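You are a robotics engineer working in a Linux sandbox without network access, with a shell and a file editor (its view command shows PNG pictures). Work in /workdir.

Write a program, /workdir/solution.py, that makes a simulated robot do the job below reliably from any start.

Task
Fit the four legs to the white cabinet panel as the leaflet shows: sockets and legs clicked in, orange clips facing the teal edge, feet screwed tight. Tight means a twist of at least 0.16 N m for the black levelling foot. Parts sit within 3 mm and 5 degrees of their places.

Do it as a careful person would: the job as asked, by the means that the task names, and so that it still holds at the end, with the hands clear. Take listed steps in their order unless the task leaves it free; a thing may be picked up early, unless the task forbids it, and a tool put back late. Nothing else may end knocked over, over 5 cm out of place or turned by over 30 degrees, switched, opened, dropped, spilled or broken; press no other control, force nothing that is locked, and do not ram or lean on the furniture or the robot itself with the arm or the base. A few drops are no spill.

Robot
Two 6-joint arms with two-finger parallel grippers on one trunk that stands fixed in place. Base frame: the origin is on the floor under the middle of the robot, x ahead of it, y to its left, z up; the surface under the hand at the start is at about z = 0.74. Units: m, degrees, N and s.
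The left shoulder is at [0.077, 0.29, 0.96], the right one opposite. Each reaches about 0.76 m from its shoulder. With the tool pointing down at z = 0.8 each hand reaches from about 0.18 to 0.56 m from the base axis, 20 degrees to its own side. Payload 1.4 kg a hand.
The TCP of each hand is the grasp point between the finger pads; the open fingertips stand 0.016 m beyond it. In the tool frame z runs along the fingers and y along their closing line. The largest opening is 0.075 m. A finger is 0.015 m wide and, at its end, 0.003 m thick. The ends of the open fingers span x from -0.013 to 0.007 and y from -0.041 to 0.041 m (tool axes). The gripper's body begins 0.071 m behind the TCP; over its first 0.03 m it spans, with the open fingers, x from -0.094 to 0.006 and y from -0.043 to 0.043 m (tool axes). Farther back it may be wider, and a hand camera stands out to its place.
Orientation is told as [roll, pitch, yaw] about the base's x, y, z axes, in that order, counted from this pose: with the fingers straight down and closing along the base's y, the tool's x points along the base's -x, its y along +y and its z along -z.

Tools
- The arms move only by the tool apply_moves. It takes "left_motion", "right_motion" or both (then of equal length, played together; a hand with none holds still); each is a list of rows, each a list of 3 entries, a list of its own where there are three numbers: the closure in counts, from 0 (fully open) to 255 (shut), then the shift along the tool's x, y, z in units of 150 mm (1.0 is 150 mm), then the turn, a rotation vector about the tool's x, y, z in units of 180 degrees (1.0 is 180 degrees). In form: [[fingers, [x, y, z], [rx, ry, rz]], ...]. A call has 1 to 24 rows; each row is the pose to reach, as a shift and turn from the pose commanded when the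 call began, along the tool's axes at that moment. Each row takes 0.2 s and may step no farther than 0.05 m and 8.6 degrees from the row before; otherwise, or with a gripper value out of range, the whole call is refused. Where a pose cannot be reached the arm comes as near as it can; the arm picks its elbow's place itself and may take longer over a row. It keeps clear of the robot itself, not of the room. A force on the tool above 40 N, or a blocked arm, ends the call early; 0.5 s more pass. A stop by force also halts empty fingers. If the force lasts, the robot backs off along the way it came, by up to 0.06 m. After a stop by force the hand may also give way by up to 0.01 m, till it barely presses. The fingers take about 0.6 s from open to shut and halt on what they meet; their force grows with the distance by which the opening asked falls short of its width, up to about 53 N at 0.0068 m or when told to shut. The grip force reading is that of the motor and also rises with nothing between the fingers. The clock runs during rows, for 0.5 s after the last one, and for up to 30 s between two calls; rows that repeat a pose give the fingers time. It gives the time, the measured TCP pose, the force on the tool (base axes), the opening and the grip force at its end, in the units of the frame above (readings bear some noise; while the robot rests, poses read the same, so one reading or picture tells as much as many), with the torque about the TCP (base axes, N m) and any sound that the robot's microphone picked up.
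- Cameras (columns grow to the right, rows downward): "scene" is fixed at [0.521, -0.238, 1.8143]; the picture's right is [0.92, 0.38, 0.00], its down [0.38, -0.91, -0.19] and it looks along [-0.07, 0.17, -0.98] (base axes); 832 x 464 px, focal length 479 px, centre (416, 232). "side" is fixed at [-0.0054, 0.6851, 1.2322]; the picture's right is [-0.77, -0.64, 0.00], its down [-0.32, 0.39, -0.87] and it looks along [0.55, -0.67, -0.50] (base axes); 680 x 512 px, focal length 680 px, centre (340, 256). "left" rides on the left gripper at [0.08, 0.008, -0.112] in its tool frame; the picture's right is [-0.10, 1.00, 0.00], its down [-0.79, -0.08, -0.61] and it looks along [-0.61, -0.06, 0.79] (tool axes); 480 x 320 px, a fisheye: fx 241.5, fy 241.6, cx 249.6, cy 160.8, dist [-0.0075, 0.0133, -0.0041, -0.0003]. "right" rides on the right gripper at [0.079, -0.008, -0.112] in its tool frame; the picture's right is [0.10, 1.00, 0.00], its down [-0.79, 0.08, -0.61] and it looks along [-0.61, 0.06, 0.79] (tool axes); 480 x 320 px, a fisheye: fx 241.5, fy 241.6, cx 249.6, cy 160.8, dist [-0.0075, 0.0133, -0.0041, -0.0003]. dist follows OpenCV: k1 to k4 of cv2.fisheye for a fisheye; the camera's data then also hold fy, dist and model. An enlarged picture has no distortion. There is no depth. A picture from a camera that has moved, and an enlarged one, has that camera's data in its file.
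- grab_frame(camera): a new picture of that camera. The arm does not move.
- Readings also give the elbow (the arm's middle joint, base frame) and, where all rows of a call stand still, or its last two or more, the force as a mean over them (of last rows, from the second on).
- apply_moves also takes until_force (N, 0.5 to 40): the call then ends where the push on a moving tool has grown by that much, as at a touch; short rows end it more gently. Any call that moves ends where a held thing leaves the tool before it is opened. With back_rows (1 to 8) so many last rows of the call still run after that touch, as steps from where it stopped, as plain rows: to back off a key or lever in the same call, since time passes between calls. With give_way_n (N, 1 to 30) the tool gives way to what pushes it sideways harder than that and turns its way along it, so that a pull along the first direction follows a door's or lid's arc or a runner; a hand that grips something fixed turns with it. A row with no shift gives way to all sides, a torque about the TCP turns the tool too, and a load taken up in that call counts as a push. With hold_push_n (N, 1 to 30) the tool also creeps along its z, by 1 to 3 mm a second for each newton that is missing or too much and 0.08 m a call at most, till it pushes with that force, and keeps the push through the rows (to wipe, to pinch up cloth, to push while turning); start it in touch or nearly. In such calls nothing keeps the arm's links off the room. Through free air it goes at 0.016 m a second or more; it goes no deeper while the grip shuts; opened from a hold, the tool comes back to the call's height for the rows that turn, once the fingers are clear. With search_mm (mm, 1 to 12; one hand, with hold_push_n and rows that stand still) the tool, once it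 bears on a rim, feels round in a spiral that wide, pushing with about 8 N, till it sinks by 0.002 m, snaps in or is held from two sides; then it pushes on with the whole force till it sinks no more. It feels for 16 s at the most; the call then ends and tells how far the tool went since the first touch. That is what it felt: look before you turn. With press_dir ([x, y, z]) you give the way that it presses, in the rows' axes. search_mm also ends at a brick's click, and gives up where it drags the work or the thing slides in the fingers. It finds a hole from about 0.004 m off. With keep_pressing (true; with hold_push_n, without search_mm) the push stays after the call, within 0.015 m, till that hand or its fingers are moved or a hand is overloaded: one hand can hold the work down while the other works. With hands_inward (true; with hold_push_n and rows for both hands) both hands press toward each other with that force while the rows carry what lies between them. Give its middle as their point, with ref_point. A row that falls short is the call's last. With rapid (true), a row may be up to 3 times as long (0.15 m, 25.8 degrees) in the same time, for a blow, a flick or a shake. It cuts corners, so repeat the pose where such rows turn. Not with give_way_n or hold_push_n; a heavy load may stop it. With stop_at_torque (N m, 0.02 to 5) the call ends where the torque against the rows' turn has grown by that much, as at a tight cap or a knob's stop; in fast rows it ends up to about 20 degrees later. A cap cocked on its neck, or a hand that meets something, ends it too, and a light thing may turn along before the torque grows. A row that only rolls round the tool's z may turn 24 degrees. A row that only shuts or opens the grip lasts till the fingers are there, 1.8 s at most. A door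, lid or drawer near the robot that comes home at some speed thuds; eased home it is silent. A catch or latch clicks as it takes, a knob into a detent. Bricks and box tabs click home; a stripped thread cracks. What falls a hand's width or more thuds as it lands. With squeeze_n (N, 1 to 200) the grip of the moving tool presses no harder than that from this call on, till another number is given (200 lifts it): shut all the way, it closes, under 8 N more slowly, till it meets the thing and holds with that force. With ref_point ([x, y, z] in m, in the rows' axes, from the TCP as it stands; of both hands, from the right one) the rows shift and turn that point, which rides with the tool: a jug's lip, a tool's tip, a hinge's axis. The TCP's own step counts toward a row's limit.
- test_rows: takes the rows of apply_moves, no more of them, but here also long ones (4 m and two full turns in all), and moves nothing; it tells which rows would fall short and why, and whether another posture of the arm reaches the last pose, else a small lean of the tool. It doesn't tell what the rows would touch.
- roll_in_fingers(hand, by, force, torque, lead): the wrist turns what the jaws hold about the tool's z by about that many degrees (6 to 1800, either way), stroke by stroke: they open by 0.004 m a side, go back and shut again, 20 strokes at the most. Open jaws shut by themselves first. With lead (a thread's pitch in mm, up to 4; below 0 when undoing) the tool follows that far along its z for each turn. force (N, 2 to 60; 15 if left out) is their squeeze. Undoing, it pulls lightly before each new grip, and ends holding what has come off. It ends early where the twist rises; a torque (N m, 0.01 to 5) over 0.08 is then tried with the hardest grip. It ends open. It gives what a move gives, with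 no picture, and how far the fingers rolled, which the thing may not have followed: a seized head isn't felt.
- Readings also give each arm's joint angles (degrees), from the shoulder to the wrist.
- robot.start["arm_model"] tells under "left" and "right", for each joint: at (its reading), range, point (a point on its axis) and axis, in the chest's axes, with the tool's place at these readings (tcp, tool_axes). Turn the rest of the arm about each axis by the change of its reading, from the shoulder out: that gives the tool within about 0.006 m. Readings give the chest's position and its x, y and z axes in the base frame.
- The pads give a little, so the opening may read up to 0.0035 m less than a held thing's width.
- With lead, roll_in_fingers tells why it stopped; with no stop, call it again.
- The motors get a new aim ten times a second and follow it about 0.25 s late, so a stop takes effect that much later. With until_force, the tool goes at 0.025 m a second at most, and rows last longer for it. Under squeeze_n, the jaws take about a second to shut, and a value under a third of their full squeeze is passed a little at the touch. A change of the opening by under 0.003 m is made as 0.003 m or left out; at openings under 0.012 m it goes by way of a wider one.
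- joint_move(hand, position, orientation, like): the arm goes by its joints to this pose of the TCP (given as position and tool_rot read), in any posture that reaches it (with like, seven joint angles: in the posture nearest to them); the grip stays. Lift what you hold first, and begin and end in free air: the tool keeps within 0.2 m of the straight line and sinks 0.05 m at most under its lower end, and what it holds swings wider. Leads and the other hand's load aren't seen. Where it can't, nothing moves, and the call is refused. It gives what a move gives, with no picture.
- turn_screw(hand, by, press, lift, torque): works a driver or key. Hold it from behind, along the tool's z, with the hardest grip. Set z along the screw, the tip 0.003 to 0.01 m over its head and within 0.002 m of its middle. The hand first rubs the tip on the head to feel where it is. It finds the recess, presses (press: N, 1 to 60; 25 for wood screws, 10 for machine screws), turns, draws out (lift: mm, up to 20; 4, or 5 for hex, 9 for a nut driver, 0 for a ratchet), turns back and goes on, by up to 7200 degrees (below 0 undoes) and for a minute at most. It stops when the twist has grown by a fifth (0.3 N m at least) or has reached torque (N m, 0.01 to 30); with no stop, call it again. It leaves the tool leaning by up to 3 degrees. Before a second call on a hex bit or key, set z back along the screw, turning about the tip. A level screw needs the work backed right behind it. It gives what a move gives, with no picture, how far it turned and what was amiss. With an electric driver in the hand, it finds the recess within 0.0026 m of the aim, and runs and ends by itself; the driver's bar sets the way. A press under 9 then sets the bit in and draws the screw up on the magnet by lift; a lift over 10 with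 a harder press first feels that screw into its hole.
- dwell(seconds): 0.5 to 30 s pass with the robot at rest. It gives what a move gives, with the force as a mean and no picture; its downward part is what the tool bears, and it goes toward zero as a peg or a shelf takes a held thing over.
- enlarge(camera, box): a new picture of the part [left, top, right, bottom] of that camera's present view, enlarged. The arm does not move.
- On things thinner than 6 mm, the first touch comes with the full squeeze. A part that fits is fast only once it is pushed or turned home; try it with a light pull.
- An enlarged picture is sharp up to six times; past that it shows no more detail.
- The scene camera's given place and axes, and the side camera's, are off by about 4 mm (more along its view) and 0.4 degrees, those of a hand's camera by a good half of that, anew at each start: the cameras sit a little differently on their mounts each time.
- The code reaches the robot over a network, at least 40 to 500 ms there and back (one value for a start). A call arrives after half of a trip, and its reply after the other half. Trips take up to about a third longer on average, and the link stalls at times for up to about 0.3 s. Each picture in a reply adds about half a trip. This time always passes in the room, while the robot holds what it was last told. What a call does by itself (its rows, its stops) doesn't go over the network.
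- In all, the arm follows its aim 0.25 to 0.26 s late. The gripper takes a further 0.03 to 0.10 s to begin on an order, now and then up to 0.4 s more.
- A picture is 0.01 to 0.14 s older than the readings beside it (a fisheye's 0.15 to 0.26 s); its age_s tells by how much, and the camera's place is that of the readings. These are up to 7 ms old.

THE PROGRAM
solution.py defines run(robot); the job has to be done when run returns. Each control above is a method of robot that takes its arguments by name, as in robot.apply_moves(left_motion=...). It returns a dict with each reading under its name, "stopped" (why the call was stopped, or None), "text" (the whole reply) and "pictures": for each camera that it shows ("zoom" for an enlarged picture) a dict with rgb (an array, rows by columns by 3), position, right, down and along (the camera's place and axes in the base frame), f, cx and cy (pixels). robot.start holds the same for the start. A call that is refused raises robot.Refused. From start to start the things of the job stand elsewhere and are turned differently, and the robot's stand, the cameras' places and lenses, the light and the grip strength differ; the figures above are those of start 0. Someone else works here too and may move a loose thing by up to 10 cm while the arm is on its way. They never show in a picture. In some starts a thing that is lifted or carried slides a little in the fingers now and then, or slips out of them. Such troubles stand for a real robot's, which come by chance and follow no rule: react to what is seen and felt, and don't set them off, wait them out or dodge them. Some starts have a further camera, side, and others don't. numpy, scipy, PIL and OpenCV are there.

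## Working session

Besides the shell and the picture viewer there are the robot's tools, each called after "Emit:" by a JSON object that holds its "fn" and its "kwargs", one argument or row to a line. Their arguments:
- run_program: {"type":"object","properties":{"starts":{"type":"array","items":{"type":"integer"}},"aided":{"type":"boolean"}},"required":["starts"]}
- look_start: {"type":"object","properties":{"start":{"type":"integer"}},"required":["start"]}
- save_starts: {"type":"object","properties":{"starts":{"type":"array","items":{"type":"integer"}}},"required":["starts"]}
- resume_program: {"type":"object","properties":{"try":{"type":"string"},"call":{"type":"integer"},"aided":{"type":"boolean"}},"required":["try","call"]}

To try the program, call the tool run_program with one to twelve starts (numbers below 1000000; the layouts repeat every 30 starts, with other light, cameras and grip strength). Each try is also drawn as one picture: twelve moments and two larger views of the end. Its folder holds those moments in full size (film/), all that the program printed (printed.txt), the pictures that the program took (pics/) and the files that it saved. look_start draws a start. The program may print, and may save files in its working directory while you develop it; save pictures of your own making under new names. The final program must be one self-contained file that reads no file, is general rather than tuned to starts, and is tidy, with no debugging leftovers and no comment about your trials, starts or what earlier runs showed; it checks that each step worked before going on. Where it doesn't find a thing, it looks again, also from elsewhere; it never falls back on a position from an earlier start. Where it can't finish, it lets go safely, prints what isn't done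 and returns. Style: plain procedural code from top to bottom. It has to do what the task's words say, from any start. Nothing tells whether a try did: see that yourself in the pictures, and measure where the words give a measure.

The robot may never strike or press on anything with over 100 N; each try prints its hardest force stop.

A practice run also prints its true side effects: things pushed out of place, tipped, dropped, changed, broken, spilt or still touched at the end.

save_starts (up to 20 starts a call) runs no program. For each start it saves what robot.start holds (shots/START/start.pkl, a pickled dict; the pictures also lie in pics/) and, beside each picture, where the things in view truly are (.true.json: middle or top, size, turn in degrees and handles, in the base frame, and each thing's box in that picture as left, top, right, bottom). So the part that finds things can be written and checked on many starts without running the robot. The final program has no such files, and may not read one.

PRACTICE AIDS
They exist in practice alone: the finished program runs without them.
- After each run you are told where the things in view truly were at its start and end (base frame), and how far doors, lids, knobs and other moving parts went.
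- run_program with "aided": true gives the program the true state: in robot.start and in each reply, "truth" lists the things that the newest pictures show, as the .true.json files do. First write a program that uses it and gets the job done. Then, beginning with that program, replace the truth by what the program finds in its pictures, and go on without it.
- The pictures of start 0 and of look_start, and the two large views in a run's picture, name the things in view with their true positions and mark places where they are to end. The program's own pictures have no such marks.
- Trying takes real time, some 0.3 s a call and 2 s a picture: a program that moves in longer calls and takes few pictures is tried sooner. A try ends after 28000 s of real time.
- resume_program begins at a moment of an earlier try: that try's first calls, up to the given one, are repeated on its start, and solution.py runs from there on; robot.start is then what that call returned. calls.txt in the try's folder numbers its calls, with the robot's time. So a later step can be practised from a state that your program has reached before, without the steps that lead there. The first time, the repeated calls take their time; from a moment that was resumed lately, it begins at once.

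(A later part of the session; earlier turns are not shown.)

Emit:
{"fn": "run_program", "kwargs": {
  "starts": [287,307,258,259,260,261,262,263,279,275,282,268],
  "aided": false
}}

```text
start 287: the program ran to its end; ended at 2511 s after 1208 calls; force stops 0; side effects: none; picture: runs/071_start287/film.png
truly, at the start (base frame, m): white cabinet panel middle [0.459, 0.054, 0.749], turned -180.0 degrees; orange plinth clip middle [0.552, 0.267, 0.748], turned -66.0 degrees; orange plinth clip middle [0.625, -0.355, 0.748], turned -90.0 degrees; black leg socket middle [0.372, 0.231, 0.764], turned -87.0 degrees; grey cabinet leg middle [0.259, 0.342, 0.756], turned -84.0 degrees; black levelling foot middle [0.285, 0.251, 0.757], turned 90.0 degrees; black leg socket middle [0.406, -0.23, 0.764], turned -78.0 degrees; grey cabinet leg middle [0.614, -0.282, 0.756], turned -119.0 degrees; black levelling foot middle [0.28, -0.141, 0.757], turned 5.0 degrees; black leg socket middle [0.649, 0.277, 0.76], turned -162.0 degrees; grey cabinet leg middle [0.332, 0.397, 0.756], turned -114.0 degrees; black levelling foot middle [0.342, 0.325, 0.757], turned -90.0 degrees; black leg socket middle [0.487, -0.121, 0.76], turned -13.0 degrees; grey cabinet leg middle [0.456, -0.35, 0.756], turned -130.0 degrees; black levelling foot middle [0.312, -0.247, 0.757], turned 150.0 degrees; bar handle middle [0.401, -0.467, 0.894], turned -91.0 degrees
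truly, at the end (base frame, m): white cabinet panel middle [0.451, 0.06, 0.749], turned 178.0 degrees; orange plinth clip middle [0.559, 0.137, 0.794], turned 179.0 degrees; orange plinth clip middle [0.349, 0.145, 0.794], turned 178.0 degrees; black leg socket middle [0.559, 0.128, 0.766], turned 138.0 degrees; grey cabinet leg middle [0.343, -0.014, 0.813], turned 175.0 degrees; black levelling foot middle [0.349, 0.136, 0.859], turned 47.0 degrees; black leg socket middle [0.343, -0.014, 0.766], turned 13.0 degrees; grey cabinet leg middle [0.559, 0.128, 0.813], turned 168.0 degrees; black levelling foot middle [0.553, -0.022, 0.859], turned -50.0 degrees; black leg socket middle [0.349, 0.136, 0.766], turned 101.0 degrees; grey cabinet leg middle [0.553, -0.022, 0.813], turned 137.0 degrees; black levelling foot middle [0.559, 0.128, 0.859], turned 163.0 degrees; black leg socket middle [0.553, -0.022, 0.766], turned 95.0 degrees; grey cabinet leg middle [0.349, 0.136, 0.813], turned -8.0 degrees; black levelling foot middle [0.343, -0.014, 0.859], turned -140.0 degrees; shelf pin box middle [0.324, -0.618, 0.903], turned -86.0 degrees
Setback: the left arm stopped: stopped in row 5 (left hand): the held thing left the tool; the commanded pose is now the measured one.
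Setback: the right arm stopped: stopped in row 5 (right hand): the held thing left the tool; the commanded pose is now the measured one.
All done.

start 307: the program ran to its end; ended at 2324 s after 1055 calls; force stops 0; side effects: none; picture: runs/071_start307/film.png
truly, at the start (base frame, m): white cabinet panel middle [0.352, -0.03, 0.749], turned -90.0 degrees; orange plinth clip middle [0.453, 0.297, 0.748], turned 124.0 degrees; orange plinth clip middle [0.511, -0.32, 0.748], turned 141.0 degrees; black leg socket middle [0.431, 0.185, 0.764], turned -88.0 degrees; grey cabinet leg middle [0.178, 0.095, 0.756], turned -166.0 degrees; black levelling foot middle [0.258, 0.184, 0.757], turned -73.0 degrees; black leg socket middle [0.611, -0.301, 0.76], turned -156.0 degrees; grey cabinet leg middle [0.512, -0.211, 0.756], turned 4.0 degrees; black levelling foot middle [0.309, -0.365, 0.757], turned -91.0 degrees; black leg socket middle [0.581, 0.3, 0.76], turned 131.0 degrees; grey cabinet leg middle [0.268, 0.363, 0.756], turned -155.0 degrees; black levelling foot middle [0.228, 0.272, 0.757], turned -94.0 degrees; black leg socket middle [0.276, -0.285, 0.76], turned -34.0 degrees; grey cabinet leg middle [0.195, -0.357, 0.756], turned 166.0 degrees; black levelling foot middle [0.185, -0.25, 0.757], turned -132.0 degrees; socket rack middle [0.375, -0.238, 0.748], turned -93.0 degrees
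truly, at the end (base frame, m): white cabinet panel middle [0.352, -0.026, 0.749], turned -90.0 degrees; orange plinth clip middle [0.27, -0.13, 0.794], turned -91.0 degrees; orange plinth clip middle [0.272, 0.079, 0.794], turned -89.0 degrees; black leg socket middle [0.431, 0.078, 0.766], turned -133.0 degrees; grey cabinet leg middle [0.431, 0.078, 0.813], turned 107.0 degrees; black levelling foot middle [0.431, 0.078, 0.859], turned -42.0 degrees; black leg socket middle [0.279, -0.13, 0.766], turned -57.0 degrees; grey cabinet leg middle [0.429, -0.132, 0.813], turned -123.0 degrees; black levelling foot middle [0.429, -0.132, 0.859], turned -165.0 degrees; black leg socket middle [0.281, 0.08, 0.766], turned -16.0 degrees; grey cabinet leg middle [0.281, 0.08, 0.813], turned 99.0 degrees; black levelling foot middle [0.281, 0.08, 0.859], turned 170.0 degrees; black leg socket middle [0.429, -0.132, 0.766], turned 76.0 degrees; grey cabinet leg middle [0.279, -0.13, 0.813], turned -40.0 degrees; black levelling foot middle [0.279, -0.13, 0.859], turned 28.0 degrees; shelf pin box middle [0.224, -0.668, 0.903], turned -86.0 degrees
All done.

start 258: the program ran to its end; ended at 2630 s after 1187 calls; force stops 0; side effects: none; picture: runs/071_start258/film.png
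truly, at the start (base frame, m): white cabinet panel middle [0.502, 0.07, 0.749], turned -90.0 degrees; orange plinth clip middle [0.736, 0.304, 0.748], turned -101.0 degrees; orange plinth clip middle [0.567, -0.26, 0.748], turned -160.0 degrees; black leg socket middle [0.327, 0.121, 0.76], turned -68.0 degrees; grey cabinet leg middle [0.537, 0.377, 0.756], turned 25.0 degrees; black levelling foot middle [0.404, 0.29, 0.757], turned -105.0 degrees; black leg socket middle [0.488, -0.242, 0.76], turned -5.0 degrees; grey cabinet leg middle [0.34, -0.021, 0.756], turned 149.0 degrees; black levelling foot middle [0.373, -0.138, 0.757], turned -69.0 degrees; black leg socket middle [0.58, 0.287, 0.764], turned -90.0 degrees; grey cabinet leg middle [0.655, 0.287, 0.756], turned -33.0 degrees; black levelling foot middle [0.336, 0.395, 0.757], turned 152.0 degrees; black leg socket middle [0.672, -0.246, 0.76], turned 54.0 degrees; grey cabinet leg middle [0.309, -0.265, 0.756], turned -46.0 degrees; black levelling foot middle [0.398, -0.23, 0.757], turned -88.0 degrees; shelf pin box middle [0.374, -0.568, 0.903], turned -86.0 degrees
truly, at the end (base frame, m): white cabinet panel middle [0.502, 0.067, 0.749], turned -89.0 degrees; orange plinth clip middle [0.42, 0.17, 0.794], turned -88.0 degrees; orange plinth clip middle [0.423, -0.039, 0.794], turned -91.0 degrees; black leg socket middle [0.431, -0.039, 0.766], turned -122.0 degrees; grey cabinet leg middle [0.578, 0.173, 0.813], turned -124.0 degrees; black levelling foot middle [0.578, 0.173, 0.859], turned 22.0 degrees; black leg socket middle [0.581, -0.037, 0.766], turned 41.0 degrees; grey cabinet leg middle [0.581, -0.037, 0.813], turned 131.0 degrees; black levelling foot middle [0.581, -0.037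, 0.859], turned -114.0 degrees; black leg socket middle [0.578, 0.173, 0.766], turned -95.0 degrees; grey cabinet leg middle [0.428, 0.171, 0.813], turned -111.0 degrees; black levelling foot middle [0.428, 0.171, 0.859], turned 178.0 degrees; black leg socket middle [0.428, 0.171, 0.766], turned 63.0 degrees; grey cabinet leg middle [0.431, -0.039, 0.813], turned -176.0 degrees; black levelling foot middle [0.431, -0.039, 0.859], turned -4.0 degrees; shelf pin box middle [0.374, -0.568, 0.903], turned -86.0 degrees
Setback: the socket is not where it was.
All done.

start 259: the program ran to its end; ended at 2263 s after 1130 calls; force stops 0; side effects: none; picture: runs/071_start259/film.png
truly, at the start (base frame, m): white cabinet panel middle [0.392, -0.043, 0.749], turned -93.0 degrees; orange plinth clip middle [0.388, 0.301, 0.748], turned 1.0 degrees; orange plinth clip middle [0.488, -0.38, 0.748], turned -110.0 degrees; black leg socket middle [0.278, 0.317, 0.76], turned -91.0 degrees; grey cabinet leg middle [0.184, 0.263, 0.756], turned 143.0 degrees; black levelling foot middle [0.274, 0.195, 0.757], turned -35.0 degrees; black leg socket middle [0.66, -0.267, 0.76], turned 157.0 degrees; grey cabinet leg middle [0.565, -0.116, 0.756], turned 180.0 degrees; black levelling foot middle [0.241, -0.307, 0.757], turned -87.0 degrees; black leg socket middle [0.468, 0.173, 0.764], turned -87.0 degrees; grey cabinet leg middle [0.559, 0.215, 0.756], turned 76.0 degrees; black levelling foot middle [0.525, 0.331, 0.757], turned 130.0 degrees; black leg socket middle [0.448, -0.26, 0.764], turned -87.0 degrees; grey cabinet leg middle [0.21, -0.132, 0.756], turned 174.0 degrees; black levelling foot middle [0.36, -0.364, 0.757], turned -172.0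 degrees; socket rack middle [0.403, -0.263, 0.748], turned -87.0 degrees
truly, at the end (base frame, m): white cabinet panel middle [0.387, -0.042, 0.749], turned -95.0 degrees; orange plinth clip middle [0.314, 0.069, 0.794], turned -95.0 degrees; orange plinth clip middle [0.297, -0.14, 0.794], turned -95.0 degrees; black leg socket middle [0.324, 0.069, 0.766], turned 74.0 degrees; grey cabinet leg middle [0.306, -0.141, 0.813], turned 58.0 degrees; black levelling foot middle [0.473, 0.056, 0.859], turned 100.0 degrees; black leg socket middle [0.306, -0.141, 0.766], turned -116.0 degrees; grey cabinet leg middle [0.324, 0.069, 0.813], turned 65.0 degrees; black levelling foot middle [0.306, -0.141, 0.859], turned -24.0 degrees; black leg socket middle [0.473, 0.056, 0.766], turned 74.0 degrees; grey cabinet leg middle [0.456, -0.153, 0.813], turned 113.0 degrees; black levelling foot middle [0.324, 0.069, 0.859], turned 96.0 degrees; black leg socket middle [0.456, -0.153, 0.766], turned 138.0 degrees; grey cabinet leg middle [0.473, 0.056, 0.813], turned 63.0 degrees; black levelling foot middle [0.456, -0.153, 0.859], turned -49.0 degrees; shelf pin box middle [0.274, -0.668, 0.903], turned -86.0 degrees
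All done.

start 260: the program ran to its end; ended at 879 s after 463 calls; force stops 0; side effects: leg foot on the floor; picture: runs/071_start260/film.png
truly, at the start (base frame, m): white cabinet panel middle [0.462, 0.03, 0.749], turned -91.0 degrees; orange plinth clip middle [0.67, 0.338, 0.748], turned -129.0 degrees; orange plinth clip middle [0.575, -0.326, 0.748], turned 45.0 degrees; black leg socket middle [0.274, 0.253, 0.76], turned 154.0 degrees; grey cabinet leg middle [0.481, 0.382, 0.756], turned -170.0 degrees; black levelling foot middle [0.282, -0.085, 0.757], turned 56.0 degrees; black leg socket middle [0.689, -0.245, 0.76], turned 6.0 degrees; grey cabinet leg middle [0.295, -0.206, 0.756], turned -69.0 degrees; black levelling foot middle [0.417, -0.316, 0.757], turned 6.0 degrees; black leg socket middle [0.575, 0.351, 0.76], turned 85.0 degrees; grey cabinet leg middle [0.407, 0.344, 0.756], turned -168.0 degrees; black levelling foot middle [0.29, 0.356, 0.757], turned 69.0 degrees; black leg socket middle [0.602, -0.197, 0.76], turned -176.0 degrees; grey cabinet leg middle [0.491, -0.289, 0.79], turned -85.0 degrees; black levelling foot middle [0.316, -0.309, 0.757], turned -133.0 degrees; socket rack middle [0.485, 0.237, 0.748], turned -90.0 degrees
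truly, at the end (base frame, m): white cabinet panel middle [0.396, -0.171, 0.763], turned -76.0 degrees; orange plinth clip middle [0.67, 0.338, 0.748], turned -129.0 degrees; orange plinth clip middle [0.575, -0.326, 0.748], turned 45.0 degrees; black leg socket middle [0.494, -0.254, 0.79], turned 168.0 degrees; grey cabinet leg middle [0.481, 0.382, 0.756], turned -170.0 degrees; black levelling foot middle [0.493, -0.266, 0.017], turned 11.0 degrees; black leg socket middle [0.349, -0.29, 0.778], turned 124.0 degrees; grey cabinet leg middle [0.239, -0.325, 0.756], turned 52.0 degrees; black levelling foot middle [0.384, -0.372, 0.757], turned -9.0 degrees; black leg socket middle [0.445, -0.05, 0.783], turned 73.0 degrees; grey cabinet leg middle [0.407, 0.344, 0.756], turned -168.0 degrees; black levelling foot middle [0.29, 0.356, 0.757], turned 69.0 degrees; black leg socket middle [0.3, -0.086, 0.771], turned -172.0 degrees; grey cabinet leg middle [0.491, -0.254, 0.836], turned -72.0 degrees; black levelling foot middle [0.32, -0.372, 0.757], turned -106.0 degrees; shelf pin box middle [0.324, -0.618, 0.903], turned -86.0 degrees
Setback: the right hand is held up.
Setback: the right hand is held up.
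Setback: the right hand is held up.
Setback: the right hand is held up.
Setback: the leg is not where it was.
Setback: the leg is not where it was.
Setback: the leg is not where it was.
Setback: the leg is not where it was.
Setback: the leg is not where it was.
Not done: the leg at hole 1, the leg at hole 0, the leg at hole 3, the leg at hole 2, the clip at hole 3, the clip at hole 2, the foot at hole 1, the foot at hole 0, the foot at hole 3, the foot at hole 2

start 261: the program ran to its end; ended at 528 s after 251 calls; force stops 0; side effects: none; picture: runs/071_start261/film.png
truly, at the start (base frame, m): white cabinet panel middle [0.422, -0.025, 0.749], turned 0.0 degrees; orange plinth clip middle [0.57, 0.284, 0.748], turned 109.0 degrees; orange plinth clip middle [0.585, -0.209, 0.748], turned -178.0 degrees; black leg socket middle [0.387, 0.25, 0.76], turned -49.0 degrees; grey cabinet leg middle [0.407, 0.326, 0.756], turned -86.0 degrees; black levelling foot middle [0.276, 0.165, 0.757], turned 87.0 degrees; black leg socket middle [0.393, -0.239, 0.764], turned -83.0 degrees; grey cabinet leg middle [0.203, -0.38, 0.756], turned -137.0 degrees; black levelling foot middle [0.252, -0.202, 0.757], turned -161.0 degrees; black leg socket middle [0.467, 0.172, 0.764], turned -103.0 degrees; grey cabinet leg middle [0.257, 0.347, 0.756], turned -60.0 degrees; black levelling foot middle [0.279, 0.263, 0.757], turned -61.0 degrees; black leg socket middle [0.732, -0.301, 0.76], turned -20.0 degrees; grey cabinet leg middle [0.442, -0.362, 0.756], turned 59.0 degrees; black levelling foot middle [0.247, -0.293, 0.757], turned -122.0 degrees; socket rack middle [0.424, 0.182, 0.748], turned -103.0 degrees
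truly, at the end (base frame, m): white cabinet panel middle [0.422, -0.025, 0.749], turned 0.0 degrees; orange plinth clip middle [0.57, 0.284, 0.748], turned 109.0 degrees; orange plinth clip middle [0.585, -0.209, 0.748], turned -178.0 degrees; black leg socket middle [0.317, 0.053, 0.767], turned 177.0 degrees; grey cabinet leg middle [0.407, 0.326, 0.756], turned -86.0 degrees; black levelling foot middle [0.276, 0.165, 0.757], turned 87.0 degrees; black leg socket middle [0.527, -0.097, 0.766], turned -38.0 degrees; grey cabinet leg middle [0.203, -0.38, 0.756], turned -137.0 degrees; black levelling foot middle [0.252, -0.202, 0.757], turned -161.0 degrees; black leg socket middle [0.527, 0.053, 0.766], turned -49.0 degrees; grey cabinet leg middle [0.257, 0.347, 0.756], turned -60.0 degrees; black levelling foot middle [0.279, 0.263, 0.757], turned -61.0 degrees; black leg socket middle [0.795, -0.318, 0.76], turned 75.0 degrees; grey cabinet leg middle [0.442, -0.362, 0.756], turned 59.0 degrees; black levelling foot middle [0.247, -0.293, 0.757], turned -122.0 degrees; shelf pin box middle [0.274, -0.668, 0.903], turned -86.0 degrees
Setback: the fingers missed the socket.
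Setback: the fingers missed the socket.
Setback: no socket can be reached.
Setback: no socket can be reached.
Setback: no socket can be reached.
Setback: no socket can be reached.
Setback: no socket can be reached.
Setback: no socket can be reached.
Setback: no socket can be reached.
Not done: the socket at hole 2, the leg at hole 1, the leg at hole 3, the leg at hole 0, the leg at hole 2, the clip at hole 3, the clip at hole 2, the foot at hole 1, the foot at hole 3, the foot at hole 0, the foot at hole 2

start 262: the program ran to its end; ended at 2162 s after 1163 calls; force stops 0; side effects: none; picture: runs/071_start262/film.png
truly, at the start (base frame, m): white cabinet panel middle [0.545, -0.039, 0.749], turned -87.0 degrees; orange plinth clip middle [0.679, 0.292, 0.748], turned 91.0 degrees; orange plinth clip middle [0.63, -0.356, 0.748], turned -23.0 degrees; black leg socket middle [0.517, 0.275, 0.76], turned -89.0 degrees; grey cabinet leg middle [0.3, 0.225, 0.756], turned -1.0 degrees; black levelling foot middle [0.408, 0.184, 0.757], turned -102.0 degrees; black leg socket middle [0.355, -0.207, 0.76], turned -30.0 degrees; grey cabinet leg middle [0.347, -0.114, 0.756], turned 96.0 degrees; black levelling foot middle [0.722, -0.311, 0.757], turned 171.0 degrees; black leg socket middle [0.329, 0.118, 0.76], turned -93.0 degrees; grey cabinet leg middle [0.339, 0.004, 0.756], turned -123.0 degrees; black levelling foot middle [0.379, 0.347, 0.757], turned 55.0 degrees; black leg socket middle [0.6, -0.267, 0.764], turned -88.0 degrees; grey cabinet leg middle [0.528, -0.371, 0.756], turned -120.0 degrees; black levelling foot middle [0.343, -0.372, 0.757], turned 47.0 degrees; socket rack middle [0.555, -0.269, 0.748], turned -88.0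 degrees
truly, at the end (base frame, m): white cabinet panel middle [0.536, -0.043, 0.749], turned -91.0 degrees; orange plinth clip middle [0.457, 0.064, 0.794], turned -92.0 degrees; orange plinth clip middle [0.453, -0.146, 0.794], turned -92.0 degrees; black leg socket middle [0.616, 0.06, 0.766], turned -80.0 degrees; grey cabinet leg middle [0.466, 0.064, 0.813], turned 137.0 degrees; black levelling foot middle [0.616, 0.06, 0.859], turned -38.0 degrees; black leg socket middle [0.462, -0.146, 0.766], turned 126.0 degrees; grey cabinet leg middle [0.616, 0.06, 0.813], turned 128.0 degrees; black levelling foot middle [0.462, -0.146, 0.859], turned -149.0 degrees; black leg socket middle [0.466, 0.064, 0.766], turned -79.0 degrees; grey cabinet leg middle [0.612, -0.15, 0.813], turned 129.0 degrees; black levelling foot middle [0.466, 0.064, 0.859], turned 134.0 degrees; black leg socket middle [0.612, -0.15, 0.766], turned -166.0 degrees; grey cabinet leg middle [0.462, -0.146, 0.813], turned 146.0 degrees; black levelling foot middle [0.612, -0.15, 0.859], turned 170.0 degrees; shelf pin box middle [0.374, -0.668, 0.903], turned -86.0 degrees
Setback: the left arm stopped: stopped in row 5 (left hand): the held thing left the tool; the commanded pose is now the measured one.
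All done.

start 263: the program ran to its end; ended at 2277 s after 1137 calls; force stops 0; side effects: none; picture: runs/071_start263/film.png
truly, at the start (base frame, m): white cabinet panel middle [0.541, 0.08, 0.749], turned -87.0 degrees; orange plinth clip middle [0.35, 0.389, 0.748], turned -41.0 degrees; orange plinth clip middle [0.668, -0.229, 0.748], turned -6.0 degrees; black leg socket middle [0.331, 0.124, 0.76], turned -2.0 degrees; grey cabinet leg middle [0.316, 0.204, 0.756], turned -71.0 degrees; black levelling foot middle [0.348, 0.297, 0.757], turned 117.0 degrees; black leg socket middle [0.752, -0.178, 0.76], turned -65.0 degrees; grey cabinet leg middle [0.327, 0.048, 0.756], turned 57.0 degrees; black levelling foot middle [0.482, -0.298, 0.757], turned 81.0 degrees; black leg socket middle [0.641, 0.4, 0.76], turned 112.0 degrees; grey cabinet leg middle [0.548, 0.434, 0.756], turned 63.0 degrees; black levelling foot middle [0.457, 0.395, 0.757], turned -127.0 degrees; black leg socket middle [0.462, -0.215, 0.76], turned -52.0 degrees; grey cabinet leg middle [0.343, -0.088, 0.756], turned 130.0 degrees; black levelling foot middle [0.364, -0.274, 0.757], turned -171.0 degrees; socket rack middle [0.489, -0.161, 0.748], turned -94.0 degrees
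truly, at the end (base frame, m): white cabinet panel middle [0.537, 0.08, 0.749], turned -87.0 degrees; orange plinth clip middle [0.46, -0.029, 0.794], turned -87.0 degrees; orange plinth clip middle [0.451, 0.18, 0.794], turned -87.0 degrees; black leg socket middle [0.47, -0.029, 0.766], turned 133.0 degrees; grey cabinet leg middle [0.46, 0.181, 0.813], turned -169.0 degrees; black levelling foot middle [0.46, 0.181, 0.859], turned -63.0 degrees; black leg socket middle [0.46, 0.181, 0.766], turned 28.0 degrees; grey cabinet leg middle [0.62, -0.022, 0.813], turned -96.0 degrees; black levelling foot middle [0.47, -0.029, 0.859], turned -77.0 degrees; black leg socket middle [0.61, 0.188, 0.766], turned 115.0 degrees; grey cabinet leg middle [0.61, 0.188, 0.813], turned -128.0 degrees; black levelling foot middle [0.61, 0.188, 0.859], turned -138.0 degrees; black leg socket middle [0.62, -0.022, 0.766], turned 80.0 degrees; grey cabinet leg middle [0.47, -0.029, 0.813], turned 138.0 degrees; black levelling foot middle [0.62, -0.022, 0.859], turned -92.0 degrees; shelf pin box middle [0.374, -0.568, 0.903], turned -86.0 degrees
All done.

start 279: the program ran to its end; ended at 2344 s after 1220 calls; force stops 0; side effects: none; picture: runs/071_start279/film.png
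truly, at the start (base frame, m): white cabinet panel middle [0.524, 0.07, 0.749], turned -91.0 degrees; orange plinth clip middle [0.585, 0.385, 0.748], turned -137.0 degrees; orange plinth clip middle [0.73, -0.27, 0.748], turned 25.0 degrees; black leg socket middle [0.332, 0.292, 0.76], turned -1.0 degrees; grey cabinet leg middle [0.746, 0.391, 0.756], turned 109.0 degrees; black levelling foot middle [0.446, 0.372, 0.757], turned 167.0 degrees; black leg socket middle [0.675, -0.175, 0.76], turned -141.0 degrees; grey cabinet leg middle [0.359, -0.291, 0.756], turned -108.0 degrees; black levelling foot middle [0.342, 0.0, 0.757], turned 82.0 degrees; black leg socket middle [0.62, 0.274, 0.764], turned -90.0 degrees; grey cabinet leg middle [0.35, 0.182, 0.756], turned 76.0 degrees; black levelling foot middle [0.335, 0.369, 0.757], turned 10.0 degrees; black leg socket middle [0.476, -0.202, 0.76], turned -78.0 degrees; grey cabinet leg middle [0.506, -0.298, 0.756], turned 143.0 degrees; black levelling foot middle [0.35, -0.21, 0.757], turned -172.0 degrees; socket rack middle [0.528, -0.142, 0.748], turned -89.0 degrees
truly, at the end (base frame, m): white cabinet panel middle [0.523, 0.07, 0.749], turned -91.0 degrees; orange plinth clip middle [0.44, -0.033, 0.794], turned -91.0 degrees; orange plinth clip middle [0.444, 0.177, 0.794], turned -90.0 degrees; black leg socket middle [0.453, 0.177, 0.766], turned -50.0 degrees; grey cabinet leg middle [0.603, 0.174, 0.813], turned 83.0 degrees; black levelling foot middle [0.603, 0.174, 0.859], turned -152.0 degrees; black leg socket middle [0.599, -0.036, 0.766], turned -96.0 degrees; grey cabinet leg middle [0.453, 0.177, 0.813], turned -159.0 degrees; black levelling foot middle [0.599, -0.036, 0.859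], turned 57.0 degrees; black leg socket middle [0.603, 0.174, 0.766], turned -47.0 degrees; grey cabinet leg middle [0.599, -0.036, 0.813], turned 140.0 degrees; black levelling foot middle [0.453, 0.177, 0.859], turned -35.0 degrees; black leg socket middle [0.449, -0.033, 0.766], turned 5.0 degrees; grey cabinet leg middle [0.449, -0.033, 0.813], turned -55.0 degrees; black levelling foot middle [0.449, -0.033, 0.859], turned 13.0 degrees; shelf pin box middle [0.374, -0.568, 0.903], turned -86.0 degrees
Setback: the leg is not where it was.
Setback: the foot is not where it was.
All done.

start 275: the program ran to its end; ended at 2682 s after 1383 calls; force stops 0; side effects: none; picture: runs/071_start275/film.png
truly, at the start (base frame, m): white cabinet panel middle [0.571, -0.086, 0.749], turned -90.0 degrees; orange plinth clip middle [0.716, 0.229, 0.748], turned 100.0 degrees; orange plinth clip middle [0.665, -0.404, 0.748], turned -138.0 degrees; black leg socket middle [0.49, 0.139, 0.764], turned -86.0 degrees; grey cabinet leg middle [0.499, 0.253, 0.756], turned -155.0 degrees; black levelling foot middle [0.355, 0.18, 0.757], turned -131.0 degrees; black leg socket middle [0.358, -0.25, 0.76], turned -147.0 degrees; grey cabinet leg middle [0.37, -0.41, 0.756], turned 133.0 degrees; black levelling foot middle [0.777, -0.383, 0.757], turned 128.0 degrees; black leg socket middle [0.58, 0.145, 0.764], turned -86.0 degrees; grey cabinet leg middle [0.624, 0.254, 0.756], turned -11.0 degrees; black levelling foot middle [0.442, 0.225, 0.757], turned -90.0 degrees; black leg socket middle [0.451, -0.297, 0.76], turned 95.0 degrees; grey cabinet leg middle [0.528, -0.412, 0.756], turned -122.0 degrees; black levelling foot middle [0.393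, -0.078, 0.757], turned 76.0 degrees; bar handle middle [0.501, -0.567, 0.894], turned -91.0 degrees
truly, at the end (base frame, m): white cabinet panel middle [0.566, -0.082, 0.749], turned -88.0 degrees; orange plinth clip middle [0.489, -0.19, 0.794], turned -89.0 degrees; orange plinth clip middle [0.481, 0.019, 0.794], turned -88.0 degrees; black leg socket middle [0.49, 0.02, 0.766], turned 167.0 degrees; grey cabinet leg middle [0.64, 0.026, 0.813], turned 147.0 degrees; black levelling foot middle [0.49, 0.02, 0.859], turned -143.0 degrees; black leg socket middle [0.498, -0.19, 0.766], turned -150.0 degrees; grey cabinet leg middle [0.49, 0.02, 0.813], turned -104.0 degrees; black levelling foot middle [0.64, 0.026, 0.859], turned -167.0 degrees; black leg socket middle [0.64, 0.026, 0.766], turned -40.0 degrees; grey cabinet leg middle [0.498, -0.19, 0.813], turned -156.0 degrees; black levelling foot middle [0.498, -0.19, 0.859], turned 175.0 degrees; black leg socket middle [0.648, -0.184, 0.766], turned -142.0 degrees; grey cabinet leg middle [0.648, -0.184, 0.813], turned 172.0 degrees; black levelling foot middle [0.648, -0.184, 0.859], turned 80.0 degrees; shelf pin box middle [0.424, -0.718, 0.903], turned -86.0 degrees
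Setback: the foot is not where it was.
Setback: the foot does not stand in its place.
All done.

start 282: the program ran to its end; ended at 2158 s after 1066 calls; force stops 0; side effects: none; picture: runs/071_start282/film.png
truly, at the start (base frame, m): white cabinet panel middle [0.418, -0.039, 0.749], turned -92.0 degrees; orange plinth clip middle [0.598, 0.305, 0.748], turned -138.0 degrees; orange plinth clip middle [0.486, -0.326, 0.748], turned -111.0 degrees; black leg socket middle [0.469, 0.2, 0.764], turned -85.0 degrees; grey cabinet leg middle [0.422, 0.325, 0.756], turned 55.0 degrees; black levelling foot middle [0.314, 0.177, 0.757], turned 168.0 degrees; black leg socket middle [0.659, -0.261, 0.76], turned -93.0 degrees; grey cabinet leg middle [0.516, -0.398, 0.756], turned 75.0 degrees; black levelling foot middle [0.35, -0.286, 0.757], turned -171.0 degrees; black leg socket middle [0.616, 0.209, 0.76], turned 85.0 degrees; grey cabinet leg middle [0.389, 0.196, 0.756], turned -154.0 degrees; black levelling foot middle [0.318, 0.306, 0.757], turned 4.0 degrees; black leg socket middle [0.53, -0.247, 0.764], turned -90.0 degrees; grey cabinet leg middle [0.283, -0.4, 0.756], turned 112.0 degrees; black levelling foot middle [0.377, -0.381, 0.757], turned 177.0 degrees; socket rack middle [0.485, -0.247, 0.748], turned -90.0 degrees
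truly, at the end (base frame, m): white cabinet panel middle [0.413, -0.035, 0.749], turned -94.0 degrees; orange plinth clip middle [0.34, 0.075, 0.794], turned -94.0 degrees; orange plinth clip middle [0.324, -0.133, 0.794], turned -95.0 degrees; black leg socket middle [0.499, 0.064, 0.766], turned 20.0 degrees; grey cabinet leg middle [0.482, -0.146, 0.813], turned -160.0 degrees; black levelling foot middle [0.499, 0.064, 0.859], turned -162.0 degrees; black leg socket middle [0.349, 0.075, 0.766], turned 28.0 degrees; grey cabinet leg middle [0.349, 0.075, 0.813], turned 54.0 degrees; black levelling foot middle [0.482, -0.146, 0.859], turned 88.0 degrees; black leg socket middle [0.333, -0.134, 0.766], turned -41.0 degrees; grey cabinet leg middle [0.499, 0.064, 0.813], turned 59.0 degrees; black levelling foot middle [0.349, 0.075, 0.859], turned 80.0 degrees; black leg socket middle [0.482, -0.146, 0.766], turned 134.0 degrees; grey cabinet leg middle [0.333, -0.134, 0.813], turned -96.0 degrees; black levelling foot middle [0.333, -0.134, 0.859], turned 117.0 degrees; shelf pin box middle [0.324, -0.668, 0.903], turned -86.0 degrees
Setback: the left arm stopped: stopped in row 5 (left hand): the held thing left the tool; the commanded pose is now the measured one.
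All done.

start 268: the program ran to its end; ended at 2641 s after 1157 calls; force stops 0; side effects: none; picture: runs/071_start268/film.png
truly, at the start (base frame, m): white cabinet panel middle [0.509, 0.059, 0.749], turned 90.0 degrees; orange plinth clip middle [0.718, 0.384, 0.748], turned 139.0 degrees; orange plinth clip middle [0.476, -0.263, 0.748], turned 175.0 degrees; black leg socket middle [0.611, 0.363, 0.76], turned -167.0 degrees; grey cabinet leg middle [0.338, 0.065, 0.756], turned -1.0 degrees; black levelling foot middle [0.384, 0.27, 0.757], turned 15.0 degrees; black leg socket middle [0.574, -0.255, 0.76], turned 155.0 degrees; grey cabinet leg middle [0.401, -0.158, 0.756], turned 125.0 degrees; black levelling foot middle [0.736, -0.22, 0.757], turned 131.0 degrees; black leg socket middle [0.564, 0.276, 0.764], turned -86.0 degrees; grey cabinet leg middle [0.512, 0.396, 0.756], turned -137.0 degrees; black levelling foot middle [0.367, 0.389, 0.757], turned -151.0 degrees; black leg socket middle [0.635, -0.145, 0.76], turned -45.0 degrees; grey cabinet leg middle [0.353, -0.256, 0.756], turned -36.0 degrees; black levelling foot middle [0.289, -0.138, 0.757], turned -136.0 degrees; shelf pin box middle [0.374, -0.568, 0.903], turned -86.0 degrees
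truly, at the end (base frame, m): white cabinet panel middle [0.505, 0.056, 0.749], turned 89.0 degrees; orange plinth clip middle [0.584, -0.05, 0.794], turned 90.0 degrees; orange plinth clip middle [0.588, 0.16, 0.794], turned 87.0 degrees; black leg socket middle [0.425, -0.048, 0.766], turned 157.0 degrees; grey cabinet leg middle [0.425, -0.048, 0.813], turned -155.0 degrees; black levelling foot middle [0.579, 0.16, 0.859], turned 69.0 degrees; black leg socket middle [0.575, -0.05, 0.766], turned 154.0 degrees; grey cabinet leg middle [0.575, -0.05, 0.813], turned 140.0 degrees; black levelling foot middle [0.429, 0.162, 0.859], turned -156.0 degrees; black leg socket middle [0.579, 0.16, 0.766], turned -156.0 degrees; grey cabinet leg middle [0.579, 0.16, 0.813], turned 99.0 degrees; black levelling foot middle [0.425, -0.048, 0.859], turned 149.0 degrees; black leg socket middle [0.429, 0.162, 0.766], turned -67.0 degrees; grey cabinet leg middle [0.429, 0.162, 0.813], turned 104.0 degrees; black levelling foot middle [0.575, -0.05, 0.859], turned 131.0 degrees; shelf pin box middle [0.374, -0.568, 0.903], turned -86.0 degrees
All done.
```

```bash
cd /workdir && ls && ls src && wc -l src/* && cmp solution.py solution_071.py && echo same
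```

```text
dev_base.py
e1.py
e10.py
e2.py
e3.py
e4.py
e5.py
e6.py
e7.py
e8.py
e9.py
ed.py
errmodel.py
exp.py
exp1.py
exp2.py
exp_a.py
kin_test.py
lagan.py
lg.sh
lib0.py
mk.sh
mk_layouts.py
mk_layouts2.py
o.png
o1.txt
o2.txt
offl.py
pics
plansim.py
pnp0.py
probe.py
rs.py
rs2.py
runs
sc1.py
sheet.py
shots
solution.py
solution_067.py
solution_068.py
solution_071.py
src
src_033
src_037
src_044
src_052
src_058
src_062
src_067
src_068
src_071
start0
t1.py
t10.py
t11.py
t12.py
t13.py
t14.py
t15.py
t16.py
t17.py
t18.py
t19.py
t2.py
t20.py
t21.py
t22.py
t23.py
t24.py
t25.py
t26.py
t27.py
t28.py
t3.py
t30.py
t31.py
t32.py
t33.py
t34.py
t35.py
t36.py
t37.py
t38.py
t39.py
t4.py
t40.py
t41.py
t42.py
t43.py
t44.py
t45.py
t46.py
t47.py
t48.py
t49.py
t5.py
t50.py
t51.py
t52.py
t53.py
t54.py
t55.py
t56.py
t57.py
t58.py
t59.py
t6.py
t60.py
t61.py
t62.py
t63.py
t64.py
t65.pkl
t65.py
t66.py
t67.py
t7.py
t70.py
t71.py
t72.py
t73.py
t74.py
t75.py
t76.py
t77.py
t78.py
t79.py
t79_0.txt
t79_1.txt
t8.py
t80.py
t9.py
truth.py
v
x_settle.py
x_upturn.py
a_core.py
b_shapes.py
c_vision.py
d_plan.py
e_job.py
z_dev.py
   325 src/a_core.py
   122 src/b_shapes.py
   423 src/c_vision.py
   442 src/d_plan.py
   848 src/e_job.py
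   176 src/z_dev.py
  2336 total
same
```

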